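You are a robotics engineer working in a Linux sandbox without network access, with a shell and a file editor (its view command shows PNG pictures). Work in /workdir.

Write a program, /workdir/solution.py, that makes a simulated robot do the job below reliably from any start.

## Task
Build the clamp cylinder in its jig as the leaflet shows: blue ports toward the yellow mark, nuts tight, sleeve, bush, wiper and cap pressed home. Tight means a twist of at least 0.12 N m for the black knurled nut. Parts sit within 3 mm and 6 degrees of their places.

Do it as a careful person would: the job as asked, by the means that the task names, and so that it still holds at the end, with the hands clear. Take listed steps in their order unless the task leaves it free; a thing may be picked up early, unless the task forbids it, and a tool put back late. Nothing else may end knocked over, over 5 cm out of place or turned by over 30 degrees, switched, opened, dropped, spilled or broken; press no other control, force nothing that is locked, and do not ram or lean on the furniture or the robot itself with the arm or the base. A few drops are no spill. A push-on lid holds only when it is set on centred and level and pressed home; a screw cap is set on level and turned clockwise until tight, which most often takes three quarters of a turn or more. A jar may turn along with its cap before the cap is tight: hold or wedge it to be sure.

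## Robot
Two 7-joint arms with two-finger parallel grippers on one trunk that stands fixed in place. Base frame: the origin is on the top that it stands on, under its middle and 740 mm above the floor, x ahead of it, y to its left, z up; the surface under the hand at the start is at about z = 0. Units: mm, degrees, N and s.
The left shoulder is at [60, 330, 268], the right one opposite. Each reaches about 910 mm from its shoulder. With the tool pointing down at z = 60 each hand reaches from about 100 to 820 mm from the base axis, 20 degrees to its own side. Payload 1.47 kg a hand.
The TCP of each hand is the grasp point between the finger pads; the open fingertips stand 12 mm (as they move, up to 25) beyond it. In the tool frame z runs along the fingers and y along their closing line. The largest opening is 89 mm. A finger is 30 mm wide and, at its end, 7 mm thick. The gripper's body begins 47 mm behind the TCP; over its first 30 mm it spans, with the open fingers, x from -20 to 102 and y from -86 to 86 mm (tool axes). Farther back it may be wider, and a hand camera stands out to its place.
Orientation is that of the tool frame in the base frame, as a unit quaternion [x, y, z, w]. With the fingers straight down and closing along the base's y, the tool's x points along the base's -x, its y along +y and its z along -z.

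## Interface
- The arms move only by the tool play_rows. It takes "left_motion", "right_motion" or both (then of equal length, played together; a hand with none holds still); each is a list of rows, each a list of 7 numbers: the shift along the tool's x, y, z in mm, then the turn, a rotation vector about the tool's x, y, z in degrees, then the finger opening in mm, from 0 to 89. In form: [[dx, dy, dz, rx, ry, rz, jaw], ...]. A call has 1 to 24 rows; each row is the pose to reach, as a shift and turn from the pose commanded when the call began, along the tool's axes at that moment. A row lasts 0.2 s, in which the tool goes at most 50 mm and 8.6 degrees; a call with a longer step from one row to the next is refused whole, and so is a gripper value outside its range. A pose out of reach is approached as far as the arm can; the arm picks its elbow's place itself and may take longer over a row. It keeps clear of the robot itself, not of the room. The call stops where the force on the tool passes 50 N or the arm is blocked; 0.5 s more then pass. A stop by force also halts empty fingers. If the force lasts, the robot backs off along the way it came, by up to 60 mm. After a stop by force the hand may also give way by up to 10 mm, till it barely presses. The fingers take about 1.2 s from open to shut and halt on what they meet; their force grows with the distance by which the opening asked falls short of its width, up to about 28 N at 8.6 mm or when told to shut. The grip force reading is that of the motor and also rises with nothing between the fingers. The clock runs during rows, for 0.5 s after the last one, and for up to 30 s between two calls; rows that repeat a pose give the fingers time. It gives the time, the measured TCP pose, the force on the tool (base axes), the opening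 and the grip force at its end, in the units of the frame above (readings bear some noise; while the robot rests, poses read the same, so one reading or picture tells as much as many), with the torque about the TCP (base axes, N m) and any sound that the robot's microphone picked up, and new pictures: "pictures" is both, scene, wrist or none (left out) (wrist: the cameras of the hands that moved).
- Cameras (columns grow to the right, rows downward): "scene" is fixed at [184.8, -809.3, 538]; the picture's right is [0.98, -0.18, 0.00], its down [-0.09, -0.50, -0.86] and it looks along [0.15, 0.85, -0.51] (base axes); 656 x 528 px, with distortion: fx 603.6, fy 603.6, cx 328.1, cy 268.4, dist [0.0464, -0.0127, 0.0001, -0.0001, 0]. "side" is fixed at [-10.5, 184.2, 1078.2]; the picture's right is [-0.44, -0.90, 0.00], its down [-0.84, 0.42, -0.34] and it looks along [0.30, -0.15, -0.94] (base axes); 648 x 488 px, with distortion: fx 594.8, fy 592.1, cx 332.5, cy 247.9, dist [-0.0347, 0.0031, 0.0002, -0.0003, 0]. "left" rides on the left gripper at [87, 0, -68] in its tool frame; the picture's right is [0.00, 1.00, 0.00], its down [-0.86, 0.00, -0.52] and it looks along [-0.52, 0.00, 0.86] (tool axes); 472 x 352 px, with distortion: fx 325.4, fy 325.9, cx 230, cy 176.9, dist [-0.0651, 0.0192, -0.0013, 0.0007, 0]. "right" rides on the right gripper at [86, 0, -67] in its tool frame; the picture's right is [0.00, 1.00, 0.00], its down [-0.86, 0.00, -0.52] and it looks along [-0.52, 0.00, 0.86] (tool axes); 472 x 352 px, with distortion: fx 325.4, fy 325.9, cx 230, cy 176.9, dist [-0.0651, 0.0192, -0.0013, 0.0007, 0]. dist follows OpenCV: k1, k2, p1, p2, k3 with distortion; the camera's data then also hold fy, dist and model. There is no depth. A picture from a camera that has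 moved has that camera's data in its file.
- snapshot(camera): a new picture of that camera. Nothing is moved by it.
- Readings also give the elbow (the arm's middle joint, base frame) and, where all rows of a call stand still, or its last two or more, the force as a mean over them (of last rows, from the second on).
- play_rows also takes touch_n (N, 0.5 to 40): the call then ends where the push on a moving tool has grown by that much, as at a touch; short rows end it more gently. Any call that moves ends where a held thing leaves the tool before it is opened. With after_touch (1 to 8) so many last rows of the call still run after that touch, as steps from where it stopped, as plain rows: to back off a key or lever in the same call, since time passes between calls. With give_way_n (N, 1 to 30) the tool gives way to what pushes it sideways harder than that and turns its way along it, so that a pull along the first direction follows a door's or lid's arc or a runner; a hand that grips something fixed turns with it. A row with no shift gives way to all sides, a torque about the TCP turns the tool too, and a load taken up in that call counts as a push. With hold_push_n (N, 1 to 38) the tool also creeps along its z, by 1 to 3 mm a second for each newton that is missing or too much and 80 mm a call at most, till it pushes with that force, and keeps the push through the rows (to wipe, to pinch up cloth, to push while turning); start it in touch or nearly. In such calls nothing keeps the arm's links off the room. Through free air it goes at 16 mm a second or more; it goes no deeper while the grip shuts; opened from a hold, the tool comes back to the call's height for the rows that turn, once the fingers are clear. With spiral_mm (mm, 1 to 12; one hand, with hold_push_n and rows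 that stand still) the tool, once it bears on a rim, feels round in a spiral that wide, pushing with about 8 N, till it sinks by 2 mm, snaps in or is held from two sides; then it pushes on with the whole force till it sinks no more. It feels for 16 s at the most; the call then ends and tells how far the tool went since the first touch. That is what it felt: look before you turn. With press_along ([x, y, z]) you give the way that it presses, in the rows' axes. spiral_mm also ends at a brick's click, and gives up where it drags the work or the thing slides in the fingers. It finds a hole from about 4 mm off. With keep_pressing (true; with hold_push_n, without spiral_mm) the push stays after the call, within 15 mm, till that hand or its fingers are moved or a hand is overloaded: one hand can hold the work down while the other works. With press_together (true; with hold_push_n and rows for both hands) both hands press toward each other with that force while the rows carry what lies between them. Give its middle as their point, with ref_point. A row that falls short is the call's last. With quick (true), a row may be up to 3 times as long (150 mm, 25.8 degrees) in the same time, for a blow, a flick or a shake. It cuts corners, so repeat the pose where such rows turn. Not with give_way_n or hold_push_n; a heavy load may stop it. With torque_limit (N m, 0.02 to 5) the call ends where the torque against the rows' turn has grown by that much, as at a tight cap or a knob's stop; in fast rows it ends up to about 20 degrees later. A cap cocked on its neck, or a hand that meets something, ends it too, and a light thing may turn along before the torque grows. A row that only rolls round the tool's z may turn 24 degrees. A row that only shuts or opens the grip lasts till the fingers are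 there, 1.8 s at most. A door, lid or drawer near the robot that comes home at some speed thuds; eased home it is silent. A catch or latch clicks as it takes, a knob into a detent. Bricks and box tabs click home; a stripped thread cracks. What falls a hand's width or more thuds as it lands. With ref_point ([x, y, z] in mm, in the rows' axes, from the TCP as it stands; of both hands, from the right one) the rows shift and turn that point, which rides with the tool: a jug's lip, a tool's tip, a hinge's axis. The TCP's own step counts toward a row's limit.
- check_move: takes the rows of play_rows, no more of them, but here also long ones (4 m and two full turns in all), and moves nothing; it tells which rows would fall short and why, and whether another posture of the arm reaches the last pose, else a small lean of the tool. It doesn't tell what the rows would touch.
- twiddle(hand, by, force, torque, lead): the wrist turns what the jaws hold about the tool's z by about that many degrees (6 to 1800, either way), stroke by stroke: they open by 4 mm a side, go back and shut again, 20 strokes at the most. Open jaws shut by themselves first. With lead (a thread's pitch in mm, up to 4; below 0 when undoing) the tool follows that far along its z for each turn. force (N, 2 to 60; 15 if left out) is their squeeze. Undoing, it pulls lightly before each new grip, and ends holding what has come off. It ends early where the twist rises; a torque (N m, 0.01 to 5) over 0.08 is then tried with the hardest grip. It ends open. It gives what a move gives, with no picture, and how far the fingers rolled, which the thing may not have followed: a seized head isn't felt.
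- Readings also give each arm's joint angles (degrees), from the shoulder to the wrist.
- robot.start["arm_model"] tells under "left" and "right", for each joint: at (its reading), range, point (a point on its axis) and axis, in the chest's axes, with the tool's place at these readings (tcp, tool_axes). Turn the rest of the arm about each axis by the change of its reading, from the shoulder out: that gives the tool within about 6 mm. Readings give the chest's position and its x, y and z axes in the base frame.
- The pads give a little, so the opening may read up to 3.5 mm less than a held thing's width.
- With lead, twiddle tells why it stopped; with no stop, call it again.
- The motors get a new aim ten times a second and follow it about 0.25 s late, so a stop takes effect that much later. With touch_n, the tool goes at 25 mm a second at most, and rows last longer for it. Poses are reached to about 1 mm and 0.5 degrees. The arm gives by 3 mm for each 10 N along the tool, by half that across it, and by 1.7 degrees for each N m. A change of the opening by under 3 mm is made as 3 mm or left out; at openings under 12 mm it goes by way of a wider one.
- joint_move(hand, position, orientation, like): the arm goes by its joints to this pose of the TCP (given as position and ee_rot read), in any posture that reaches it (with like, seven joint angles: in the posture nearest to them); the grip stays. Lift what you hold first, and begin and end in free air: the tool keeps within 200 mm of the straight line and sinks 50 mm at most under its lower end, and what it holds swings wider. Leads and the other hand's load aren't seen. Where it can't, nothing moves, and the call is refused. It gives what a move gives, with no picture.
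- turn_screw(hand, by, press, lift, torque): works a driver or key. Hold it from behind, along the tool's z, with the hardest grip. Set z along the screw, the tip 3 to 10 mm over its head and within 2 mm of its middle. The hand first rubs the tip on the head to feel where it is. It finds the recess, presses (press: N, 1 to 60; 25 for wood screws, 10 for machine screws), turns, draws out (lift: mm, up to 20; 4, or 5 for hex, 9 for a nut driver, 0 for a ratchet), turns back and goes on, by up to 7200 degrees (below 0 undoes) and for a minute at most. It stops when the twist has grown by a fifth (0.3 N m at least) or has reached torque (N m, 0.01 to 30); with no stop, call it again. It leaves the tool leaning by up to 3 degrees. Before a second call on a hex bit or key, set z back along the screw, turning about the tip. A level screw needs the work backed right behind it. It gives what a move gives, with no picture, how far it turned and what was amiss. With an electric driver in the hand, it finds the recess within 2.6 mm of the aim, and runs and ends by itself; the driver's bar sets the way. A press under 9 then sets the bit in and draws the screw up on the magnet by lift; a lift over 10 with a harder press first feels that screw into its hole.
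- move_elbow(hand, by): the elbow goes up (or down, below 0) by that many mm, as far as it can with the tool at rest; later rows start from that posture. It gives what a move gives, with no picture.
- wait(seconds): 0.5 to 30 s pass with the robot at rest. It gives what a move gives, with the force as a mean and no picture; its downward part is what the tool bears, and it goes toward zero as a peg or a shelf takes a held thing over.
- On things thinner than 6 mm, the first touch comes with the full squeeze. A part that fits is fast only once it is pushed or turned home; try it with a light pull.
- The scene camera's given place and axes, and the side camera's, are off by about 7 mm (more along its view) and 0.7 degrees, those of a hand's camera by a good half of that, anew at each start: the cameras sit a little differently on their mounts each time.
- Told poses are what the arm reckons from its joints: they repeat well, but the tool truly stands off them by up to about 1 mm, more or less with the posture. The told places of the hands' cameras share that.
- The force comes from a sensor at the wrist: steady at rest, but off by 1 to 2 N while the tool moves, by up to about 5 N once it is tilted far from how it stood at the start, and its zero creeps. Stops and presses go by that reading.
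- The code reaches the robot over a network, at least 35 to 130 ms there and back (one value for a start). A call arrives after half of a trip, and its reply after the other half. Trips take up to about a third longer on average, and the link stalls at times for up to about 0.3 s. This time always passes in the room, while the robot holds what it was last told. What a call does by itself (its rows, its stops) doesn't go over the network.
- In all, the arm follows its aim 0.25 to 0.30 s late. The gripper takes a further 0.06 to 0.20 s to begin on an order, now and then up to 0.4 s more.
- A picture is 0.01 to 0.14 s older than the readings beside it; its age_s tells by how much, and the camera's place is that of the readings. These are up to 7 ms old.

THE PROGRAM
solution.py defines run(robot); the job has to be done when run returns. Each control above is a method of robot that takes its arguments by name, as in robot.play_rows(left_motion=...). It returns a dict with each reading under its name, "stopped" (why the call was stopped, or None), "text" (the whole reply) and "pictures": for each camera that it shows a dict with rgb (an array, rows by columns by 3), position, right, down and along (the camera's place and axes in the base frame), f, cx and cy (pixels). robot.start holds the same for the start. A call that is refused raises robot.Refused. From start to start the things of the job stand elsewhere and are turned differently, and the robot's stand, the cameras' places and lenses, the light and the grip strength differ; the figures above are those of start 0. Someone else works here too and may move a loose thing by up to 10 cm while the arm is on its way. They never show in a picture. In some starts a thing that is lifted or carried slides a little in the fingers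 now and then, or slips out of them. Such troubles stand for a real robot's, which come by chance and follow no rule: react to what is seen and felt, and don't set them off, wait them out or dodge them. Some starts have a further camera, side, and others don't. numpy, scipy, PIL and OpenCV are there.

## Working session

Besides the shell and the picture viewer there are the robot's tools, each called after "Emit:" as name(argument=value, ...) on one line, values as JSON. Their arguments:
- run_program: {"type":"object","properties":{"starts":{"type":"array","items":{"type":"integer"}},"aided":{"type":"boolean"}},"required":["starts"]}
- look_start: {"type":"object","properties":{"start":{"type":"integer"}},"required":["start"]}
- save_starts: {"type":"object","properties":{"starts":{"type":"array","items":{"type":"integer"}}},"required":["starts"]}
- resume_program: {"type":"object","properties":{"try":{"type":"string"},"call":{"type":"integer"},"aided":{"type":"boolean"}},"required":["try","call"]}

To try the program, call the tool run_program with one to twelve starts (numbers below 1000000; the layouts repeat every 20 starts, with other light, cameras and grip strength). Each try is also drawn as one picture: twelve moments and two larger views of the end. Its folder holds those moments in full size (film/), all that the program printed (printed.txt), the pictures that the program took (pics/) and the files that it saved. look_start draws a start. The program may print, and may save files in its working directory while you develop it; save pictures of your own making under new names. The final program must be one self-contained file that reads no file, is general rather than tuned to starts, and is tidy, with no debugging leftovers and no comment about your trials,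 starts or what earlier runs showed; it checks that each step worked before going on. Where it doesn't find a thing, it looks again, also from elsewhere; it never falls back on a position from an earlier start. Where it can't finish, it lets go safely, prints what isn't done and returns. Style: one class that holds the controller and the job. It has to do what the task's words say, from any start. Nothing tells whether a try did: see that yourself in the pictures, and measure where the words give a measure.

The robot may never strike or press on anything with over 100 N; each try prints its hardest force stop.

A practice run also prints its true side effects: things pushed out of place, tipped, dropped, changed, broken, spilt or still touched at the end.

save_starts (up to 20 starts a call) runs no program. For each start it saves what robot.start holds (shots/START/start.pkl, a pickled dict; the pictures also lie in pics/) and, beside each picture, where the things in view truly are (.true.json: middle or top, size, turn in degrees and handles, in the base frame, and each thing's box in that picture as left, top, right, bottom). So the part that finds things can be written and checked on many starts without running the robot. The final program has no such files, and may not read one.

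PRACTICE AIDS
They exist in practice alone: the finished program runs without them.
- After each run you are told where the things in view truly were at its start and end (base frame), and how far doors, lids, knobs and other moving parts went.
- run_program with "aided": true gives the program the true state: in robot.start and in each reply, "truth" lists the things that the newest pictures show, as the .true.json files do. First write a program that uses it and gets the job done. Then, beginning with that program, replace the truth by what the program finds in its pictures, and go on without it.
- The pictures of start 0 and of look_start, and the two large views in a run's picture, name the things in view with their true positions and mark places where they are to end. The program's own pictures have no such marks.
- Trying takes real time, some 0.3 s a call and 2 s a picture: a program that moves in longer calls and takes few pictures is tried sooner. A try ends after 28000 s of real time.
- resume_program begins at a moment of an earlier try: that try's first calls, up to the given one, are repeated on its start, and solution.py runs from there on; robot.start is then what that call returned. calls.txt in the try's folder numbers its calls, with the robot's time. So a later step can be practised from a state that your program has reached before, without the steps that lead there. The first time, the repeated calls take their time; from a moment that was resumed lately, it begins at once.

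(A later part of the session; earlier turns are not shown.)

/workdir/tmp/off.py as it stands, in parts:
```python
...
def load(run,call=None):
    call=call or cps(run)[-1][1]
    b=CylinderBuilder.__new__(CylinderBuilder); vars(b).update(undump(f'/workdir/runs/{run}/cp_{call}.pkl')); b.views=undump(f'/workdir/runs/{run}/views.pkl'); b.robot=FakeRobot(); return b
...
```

View /workdir/tmp/endA.png

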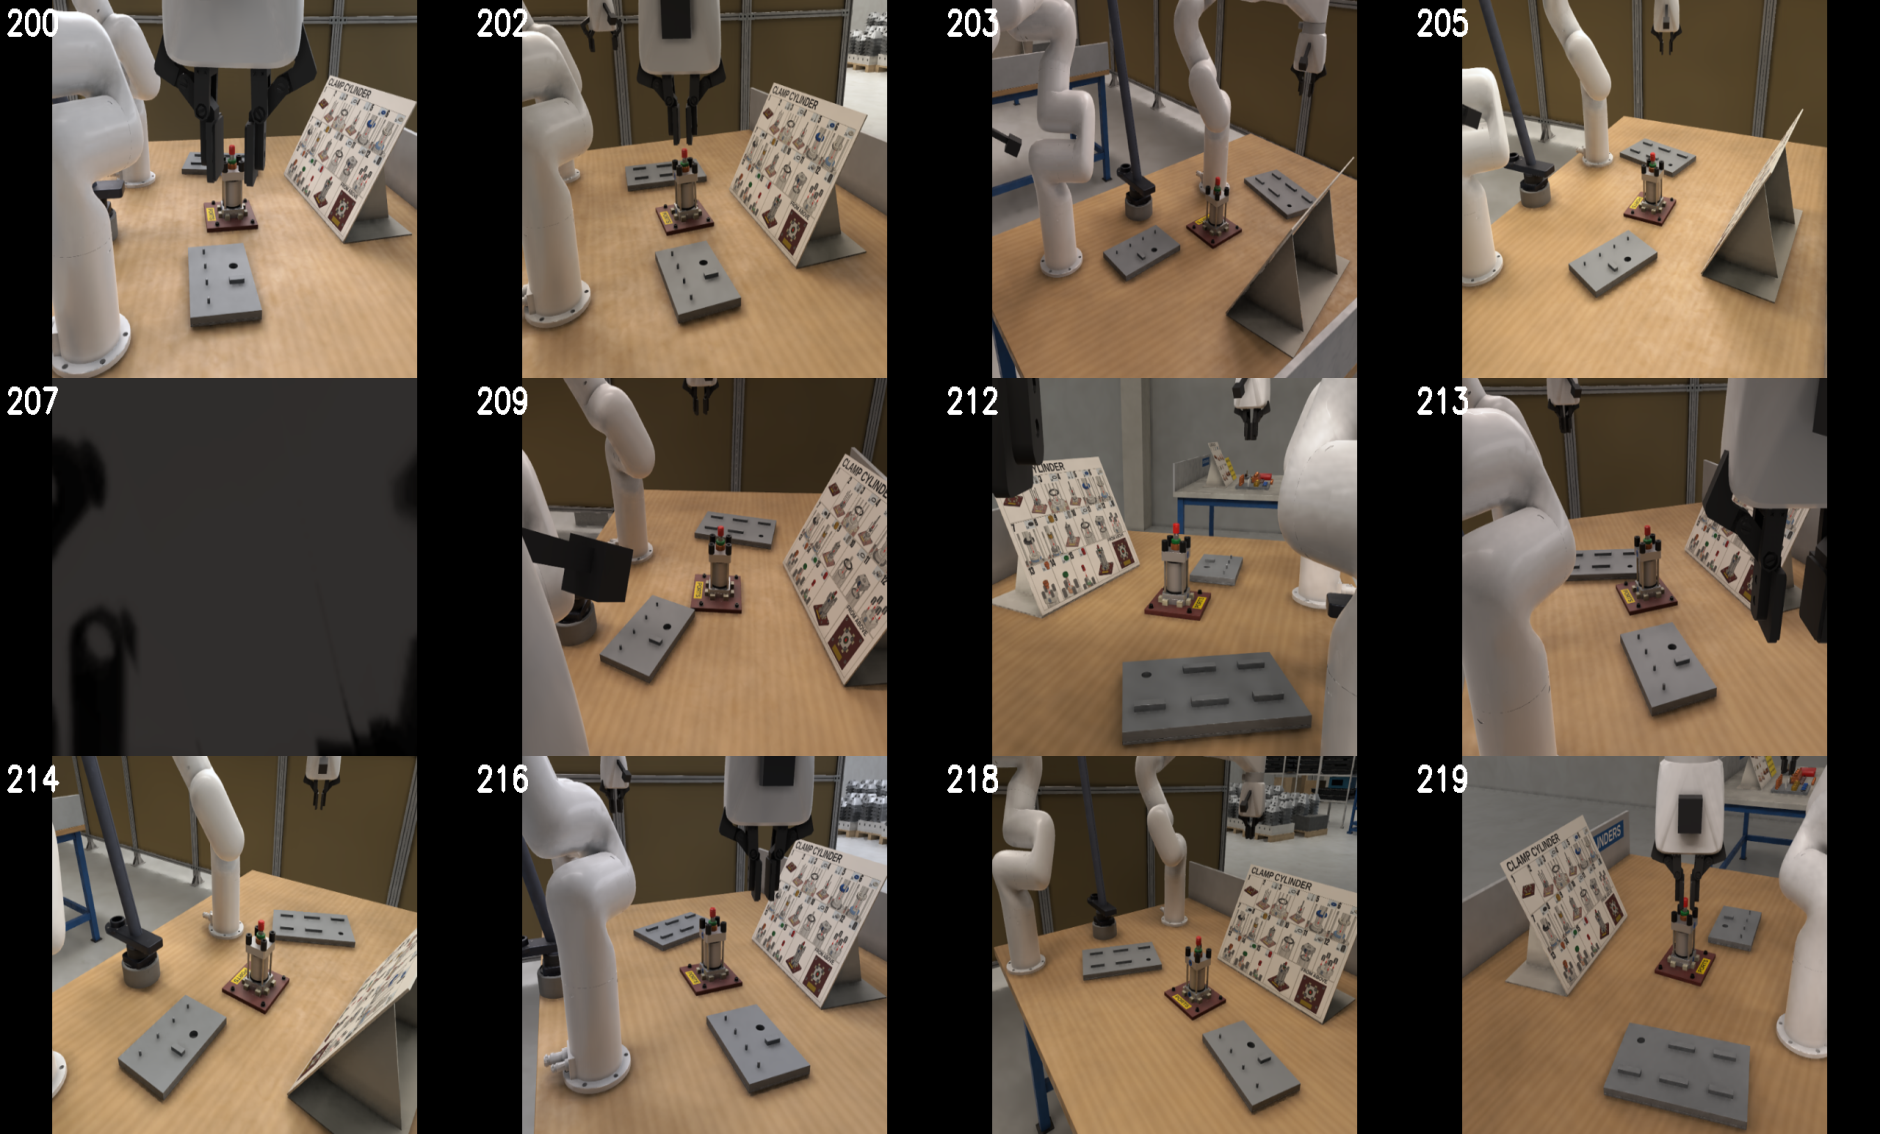

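View /workdir/tmp/endB.png

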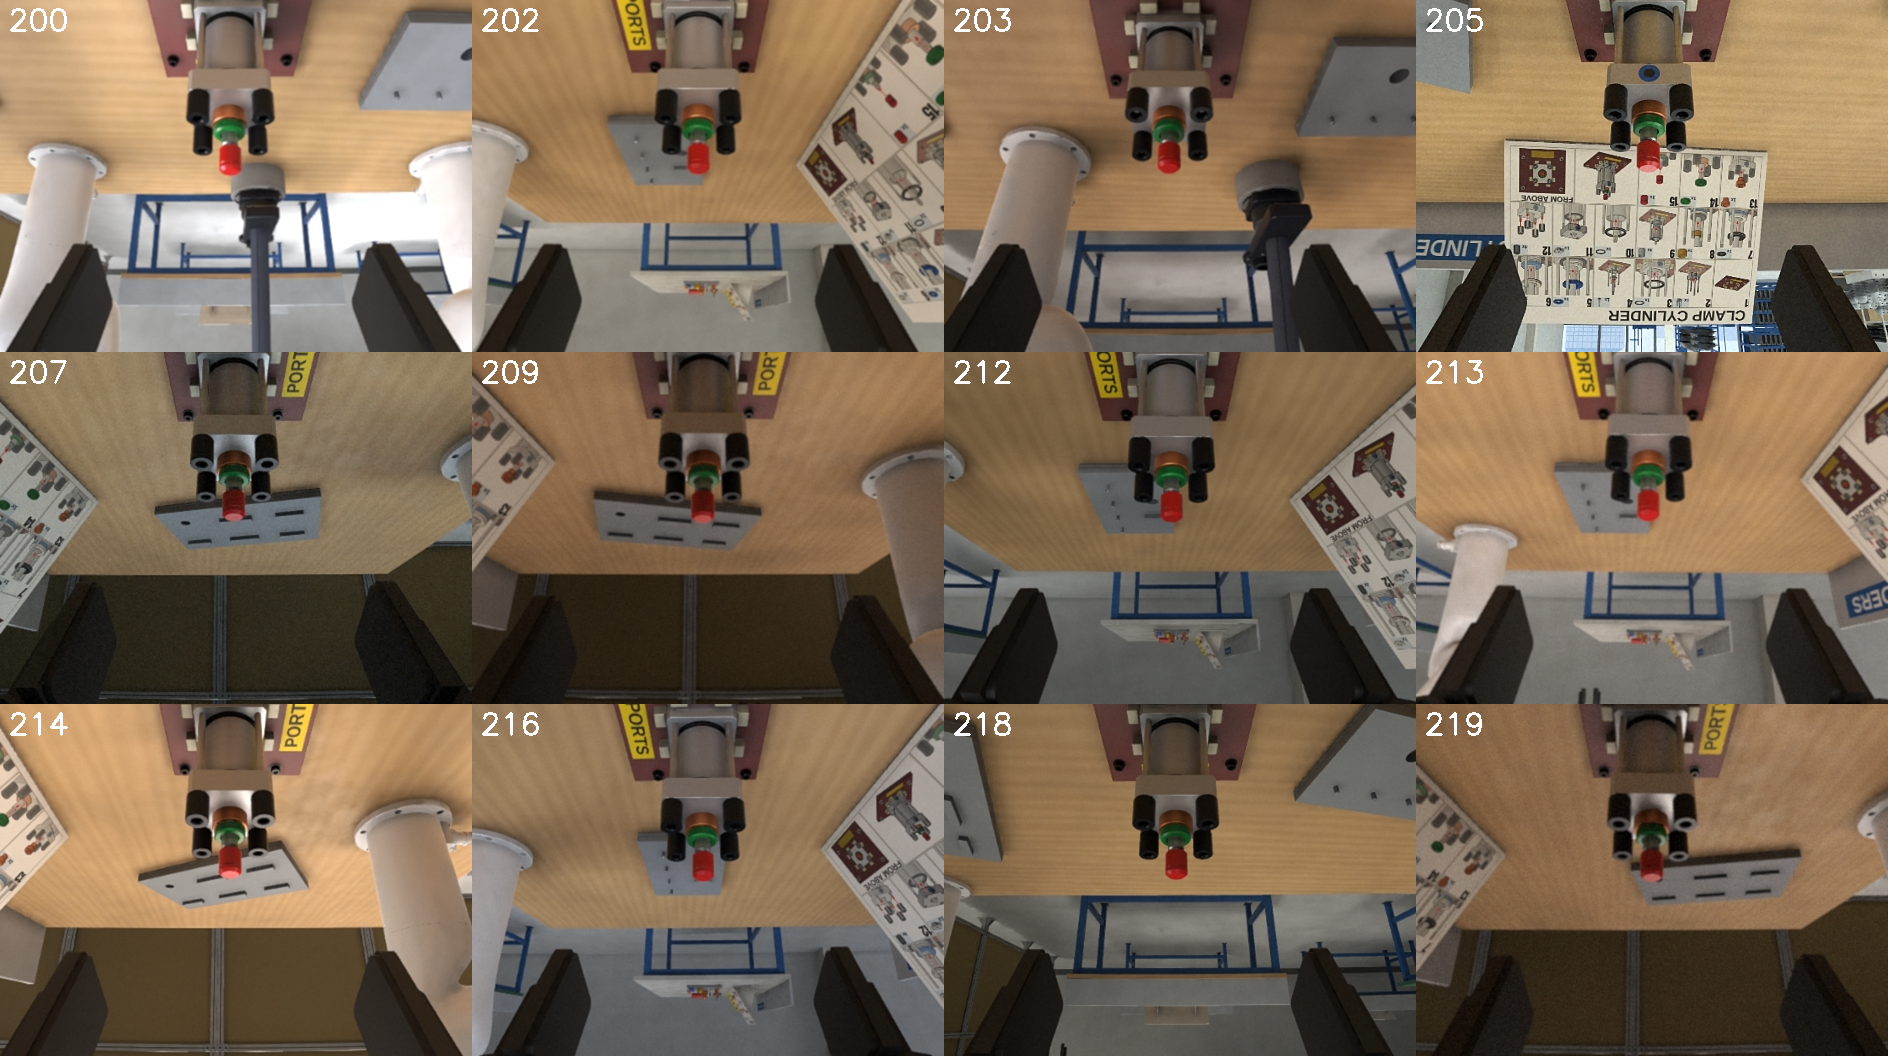

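```bash
cd /workdir && cat > tmp/sheet.py <<'E'
import glob,cv2,numpy as np,os,sys
r=sys.argv[1]; a,b=int(sys.argv[2]),int(sys.argv[3]); cols=int(sys.argv[4]); w=int(sys.argv[5]); out=sys.argv[6]
ps=sorted(glob.glob(f'/workdir/runs/{r}/pics/*.png'),key=lambda f:int(os.path.basename(f).split('_')[0]))
ims=[]
for k,p in list(enumerate(ps))[a:b]:
    im=cv2.resize(cv2.imread(p),(w,w*3//4),interpolation=cv2.INTER_AREA); cv2.putText(im,f'{k}',(2,14),0,.5,(255,255,255),2); ims.append(im)
while len(ims)%cols: ims.append(np.zeros_like(ims[0]))
cv2.imwrite('/workdir/tmp/'+out,np.vstack([np.hstack(ims[k:k+cols]) for k in range(0,len(ims),cols)]))
E
python3 tmp/sheet.py 066_start207 15 141 12 160 s207.png
cat > tmp/inner.py <<'E'
# the picture of the cylinder taken just before the barrel goes on = last picture aimed at the sleeve's seat
import glob,cv2,numpy as np,os,json
J={200:(350,50),202:(400,-100),203:(250,150),205:(400,100),207:(400,200),209:(350,150),212:(400,-200),213:(400,100),214:(300,150),216:(400,-100),218:(550,50),219:(400,200)}
ims=[]
for s,(x,y) in J.items():
    ps=sorted(glob.glob(f'/workdir/runs/066_start{s}/pics/*.png'),key=lambda f:int(os.path.basename(f).split('_')[0]))
    best=None
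    for p in ps:
        c=json.load(open(p[:-4]+'.json')); o=np.array(c['position']); R=np.array([c['right'],c['down'],c['along']])
        l=R@(np.array([x,y,69.5])-o); 
        if l[2]<50: continue
        d=np.linalg.norm(l); 
        if abs(d-230)<4 and abs(l[0])<4 and abs(l[1]/l[2]+0.066)<0.012: best=(p,c,l)
    p,c,l=best; u,v=int(c['cx']+c['f']*l[0]/l[2]),int(c['cy']+c['f']*l[1]/l[2])
    im=cv2.resize(cv2.imread(p)[v-75:v+45,u-70:u+70],None,fx=3,fy=3,interpolation=cv2.INTER_CUBIC)[::-1,::-1].copy(); cv2.putText(im,str(s),(6,30),0,1,(255,255,255),2); ims.append(im)
cv2.imwrite('/workdir/tmp/inner.png',np.vstack([np.hstack(ims[k:k+4]) for k in range(0,12,4)]))
E
python3 tmp/inner.py
```

```text
(no output)
```

View /workdir/tmp/inner.png

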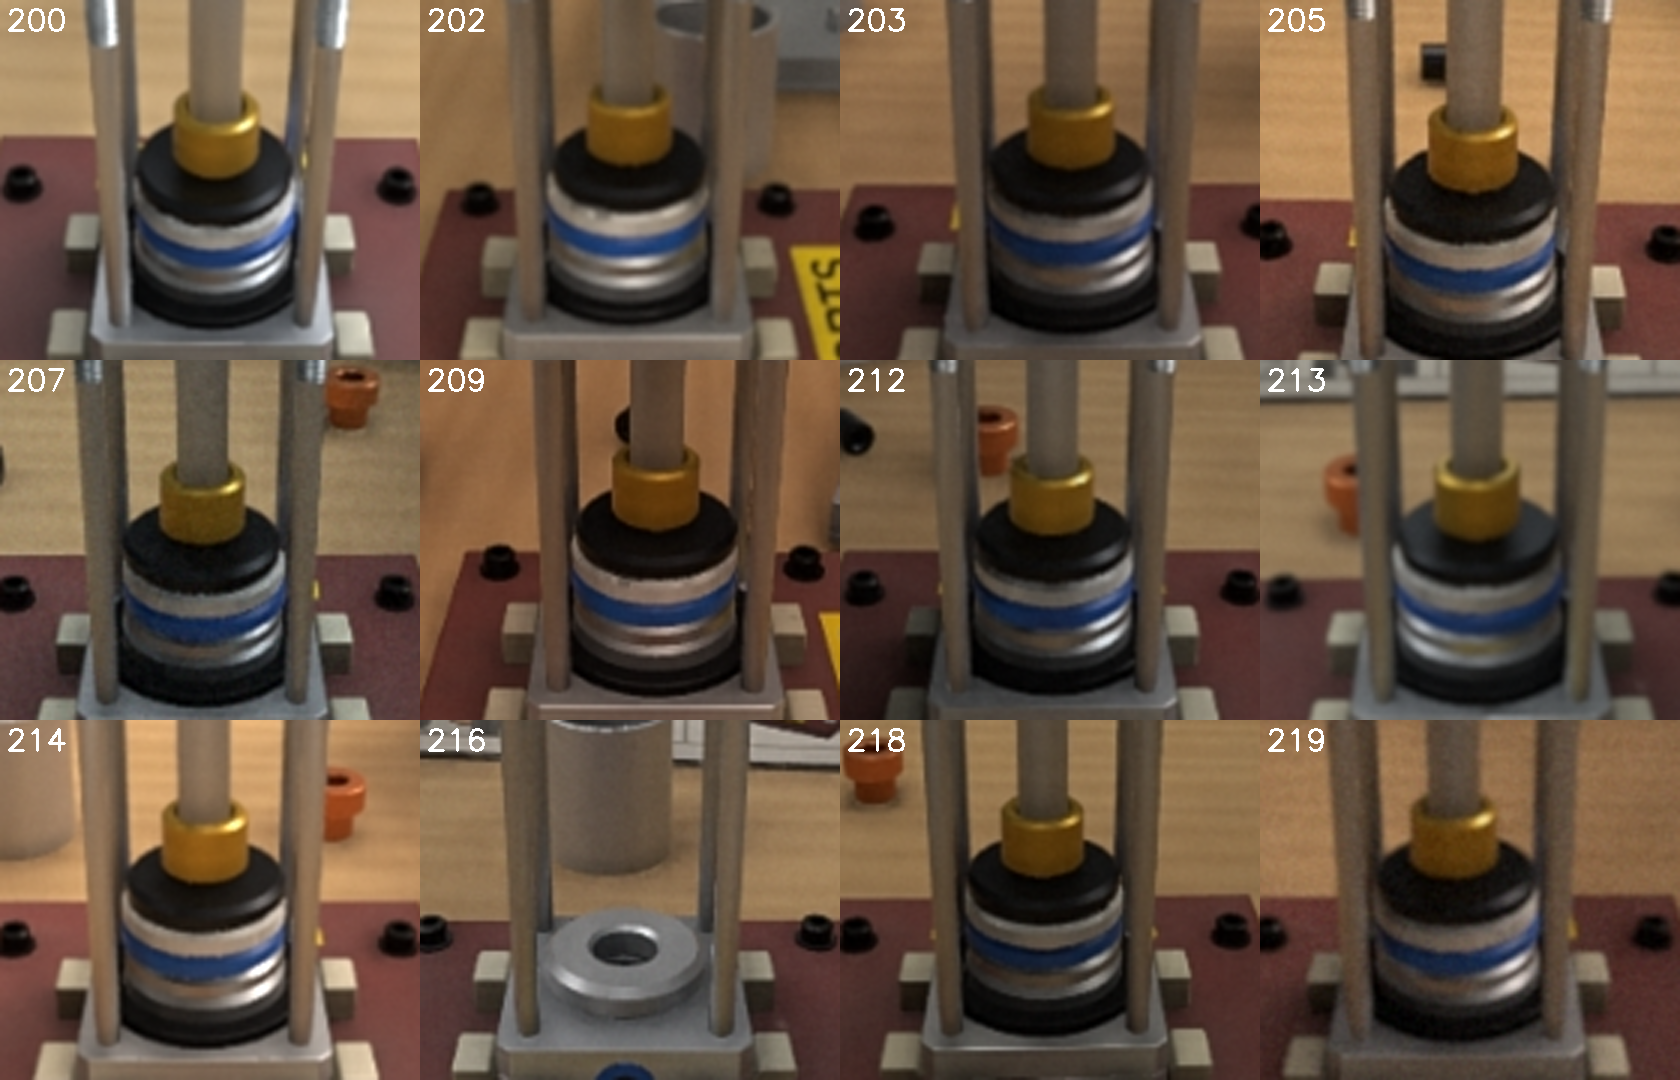

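View /workdir/tmp/s207.png

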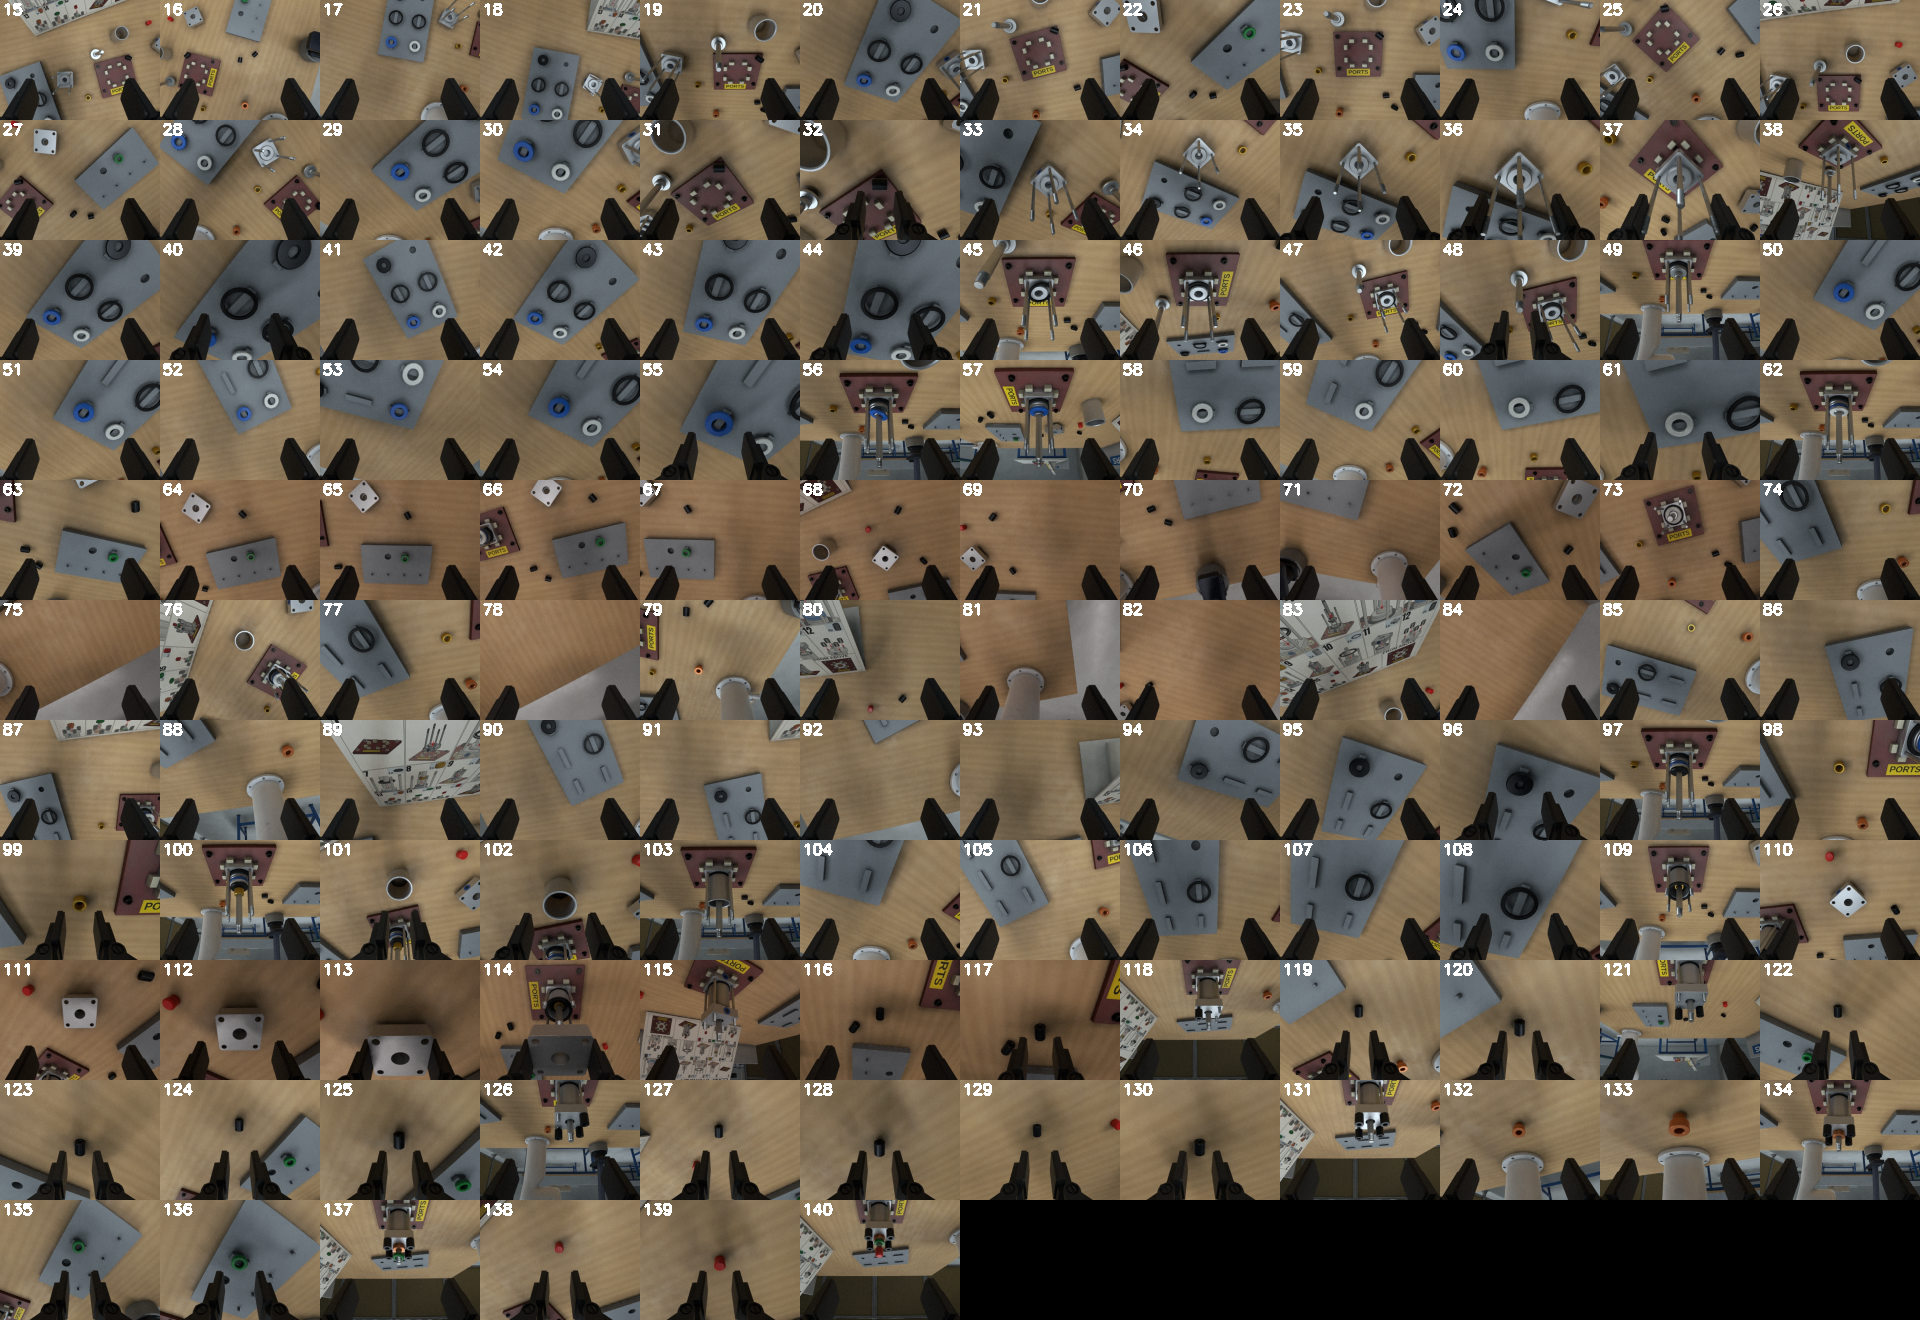

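View /workdir/runs/066_start207/film.png

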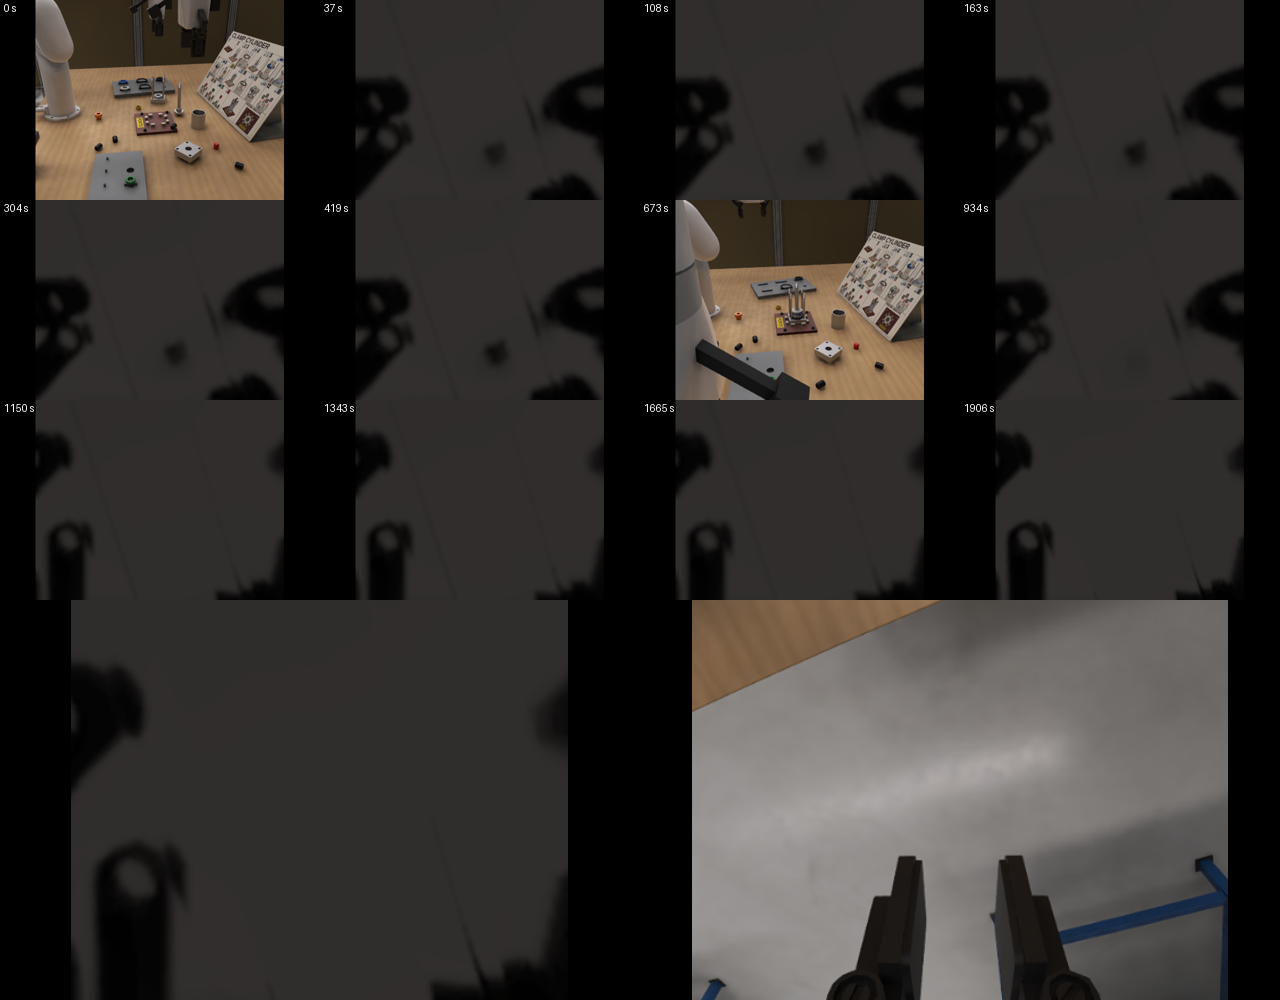

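```bash
cd /workdir && ls runs/066_start207/pics | head -8; for d in runs/066_start*; do python3 - $d <<'E'
import sys,json,glob,numpy as np
d=sys.argv[1]
out=[]
for f in sorted(glob.glob(d+'/pics/*_s*.json')):
    out.append((f.split('/')[-1],json.load(open(f))['position']))
print(d[-3:],out)
E
done; ls shots | head -50; python3 - <<'E'
import pickle,glob,numpy as np
for s in range(0,40):
    try: st=pickle.load(open(f'/workdir/shots/{s}/start.pkl','rb'))
    except Exception as e: continue
    P=st['pictures']; print(s,{k:np.round(v['position']).tolist() for k,v in P.items() if k in('scene','side')})
E
```

```text
000_left.json
000_left.png
000_right.json
000_right.png
000_scene.json
000_scene.png
000_side.json
000_side.png
200 [('000_scene.json', [228.3, -856.1, 405.6]), ('000_side.json', [34.7, 110.3, 1099.1])]
202 [('000_scene.json', [127.1, -1036.8, 424.7]), ('000_side.json', [229.7, -249.1, 1115.3])]
203 [('000_scene.json', [1065.7, -709.7, 694.4]), ('000_side.json', [-106.9, -70.0, 1113.6])]
205 [('000_scene.json', [834.6, -981.4, 624.1]), ('000_side.json', [178.9, 183.4, 1084.7])]
207 [('000_scene.json', [291.9, -580.6, 444.5]), ('000_side.json', [154.5, 120.5, 1014.6])]
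209 [('000_scene.json', [371.1, -651.6, 499.5]), ('000_side.json', [-48.4, 851.3, 634.4])]
212 [('000_scene.json', [158.7, 688.5, 312.9]), ('000_side.json', [20.4, -181.2, 1409.5])]
213 [('000_scene.json', [104.8, -742.5, 434.9]), ('000_side.json', [72.9, 116.1, 1365.2])]
214 [('000_scene.json', [639.2, -462.9, 479.0]), ('000_side.json', [85.1, 117.2, 1038.8])]
216 [('000_scene.json', [18.4, -968.8, 416.3]), ('000_side.json', [178.6, 39.1, 1452.5])]
218 [('000_scene.json', [1195.2, -521.2, 493.9]), ('000_side.json', [630.3, -179.3, 1058.3])]
219 [('000_scene.json', [57.8, 1145.5, 554.9]), ('000_side.json', [198.5, 186.7, 1151.5])]
0
1
10
100
1004
1005
1006
101
1018
102
103
11
12
13
14
15
16
17
18
19
2
20
21
22
23
29
3
33
38
39
4
5
50007
50008
50013
6
7
777714
8
9
0 {'scene': [185.0, -809.0, 538.0], 'side': [-10.0, 184.0, 1078.0]}
1 {'scene': [277.0, -666.0, 487.0], 'side': [-137.0, -215.0, 897.0]}
2 {'scene': [147.0, 763.0, 342.0], 'side': [203.0, -253.0, 1112.0]}
3 {'scene': [1120.0, -648.0, 697.0], 'side': [21.0, -56.0, 1145.0]}
4 {'scene': [199.0, -1108.0, 661.0], 'side': [106.0, 6.0, 1041.0]}
5 {'scene': [832.0, -587.0, 533.0], 'side': [66.0, 340.0, 1399.0]}
6 {'scene': [-45.0, 1108.0, 389.0], 'side': [479.0, 613.0, 1390.0]}
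7 {'scene': [333.0, -565.0, 498.0], 'side': [102.0, 214.0, 1008.0]}
8 {'scene': [490.0, 1075.0, 320.0], 'side': [-109.0, -220.0, 922.0]}
9 {'scene': [238.0, -673.0, 428.0], 'side': [157.0, 47.0, 1049.0]}
10 {'scene': [710.0, -1129.0, 529.0], 'side': [42.0, -58.0, 1068.0]}
11 {'scene': [67.0, -881.0, 474.0], 'side': [118.0, 45.0, 1074.0]}
12 {'scene': [1002.0, 392.0, 334.0], 'side': [-49.0, -67.0, 1383.0]}
13 {'scene': [42.0, 844.0, 356.0], 'side': [46.0, -117.0, 1349.0]}
14 {'scene': [95.0, 1037.0, 498.0], 'side': [192.0, 68.0, 1039.0]}
15 {'scene': [74.0, -784.0, 417.0], 'side': [56.0, -22.0, 1078.0]}
16 {'scene': [-15.0, -952.0, 431.0], 'side': [100.0, -60.0, 1093.0]}
17 {'scene': [457.0, -752.0, 346.0], 'side': [-10.0, 240.0, 1115.0]}
18 {'scene': [1356.0, -145.0, 406.0], 'side': [652.0, -152.0, 1058.0]}
19 {'scene': [112.0, -662.0, 335.0], 'side': [156.0, 155.0, 1142.0]}
20 {'scene': [190.0, -825.0, 499.0], 'side': [82.0, 112.0, 1112.0]}
21 {'scene': [295.0, -675.0, 457.0], 'side': [-45.0, -149.0, 1363.0]}
22 {'scene': [136.0, 699.0, 550.0], 'side': [102.0, -115.0, 1098.0]}
23 {'scene': [130.0, -764.0, 568.0], 'side': [0.0, -14.0, 1150.0]}
29 {'scene': [89.0, -619.0, 507.0], 'side': [230.0, 91.0, 1065.0]}
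33 {'scene': [67.0, -751.0, 364.0], 'side': [13.0, 42.0, 986.0]}
38 {'scene': [1105.0, -693.0, 348.0], 'side': [681.0, -200.0, 1046.0]}
39 {'scene': [300.0, -615.0, 498.0], 'side': [27.0, 321.0, 1395.0]}
```

```bash
cd /workdir && python3 tmp/sheet.py 066_start216 14 79 11 170 s216.png; python3 tmp/sheet.py 066_start207 0 31 6 314 s207b.png
```

```text
(no output)
```

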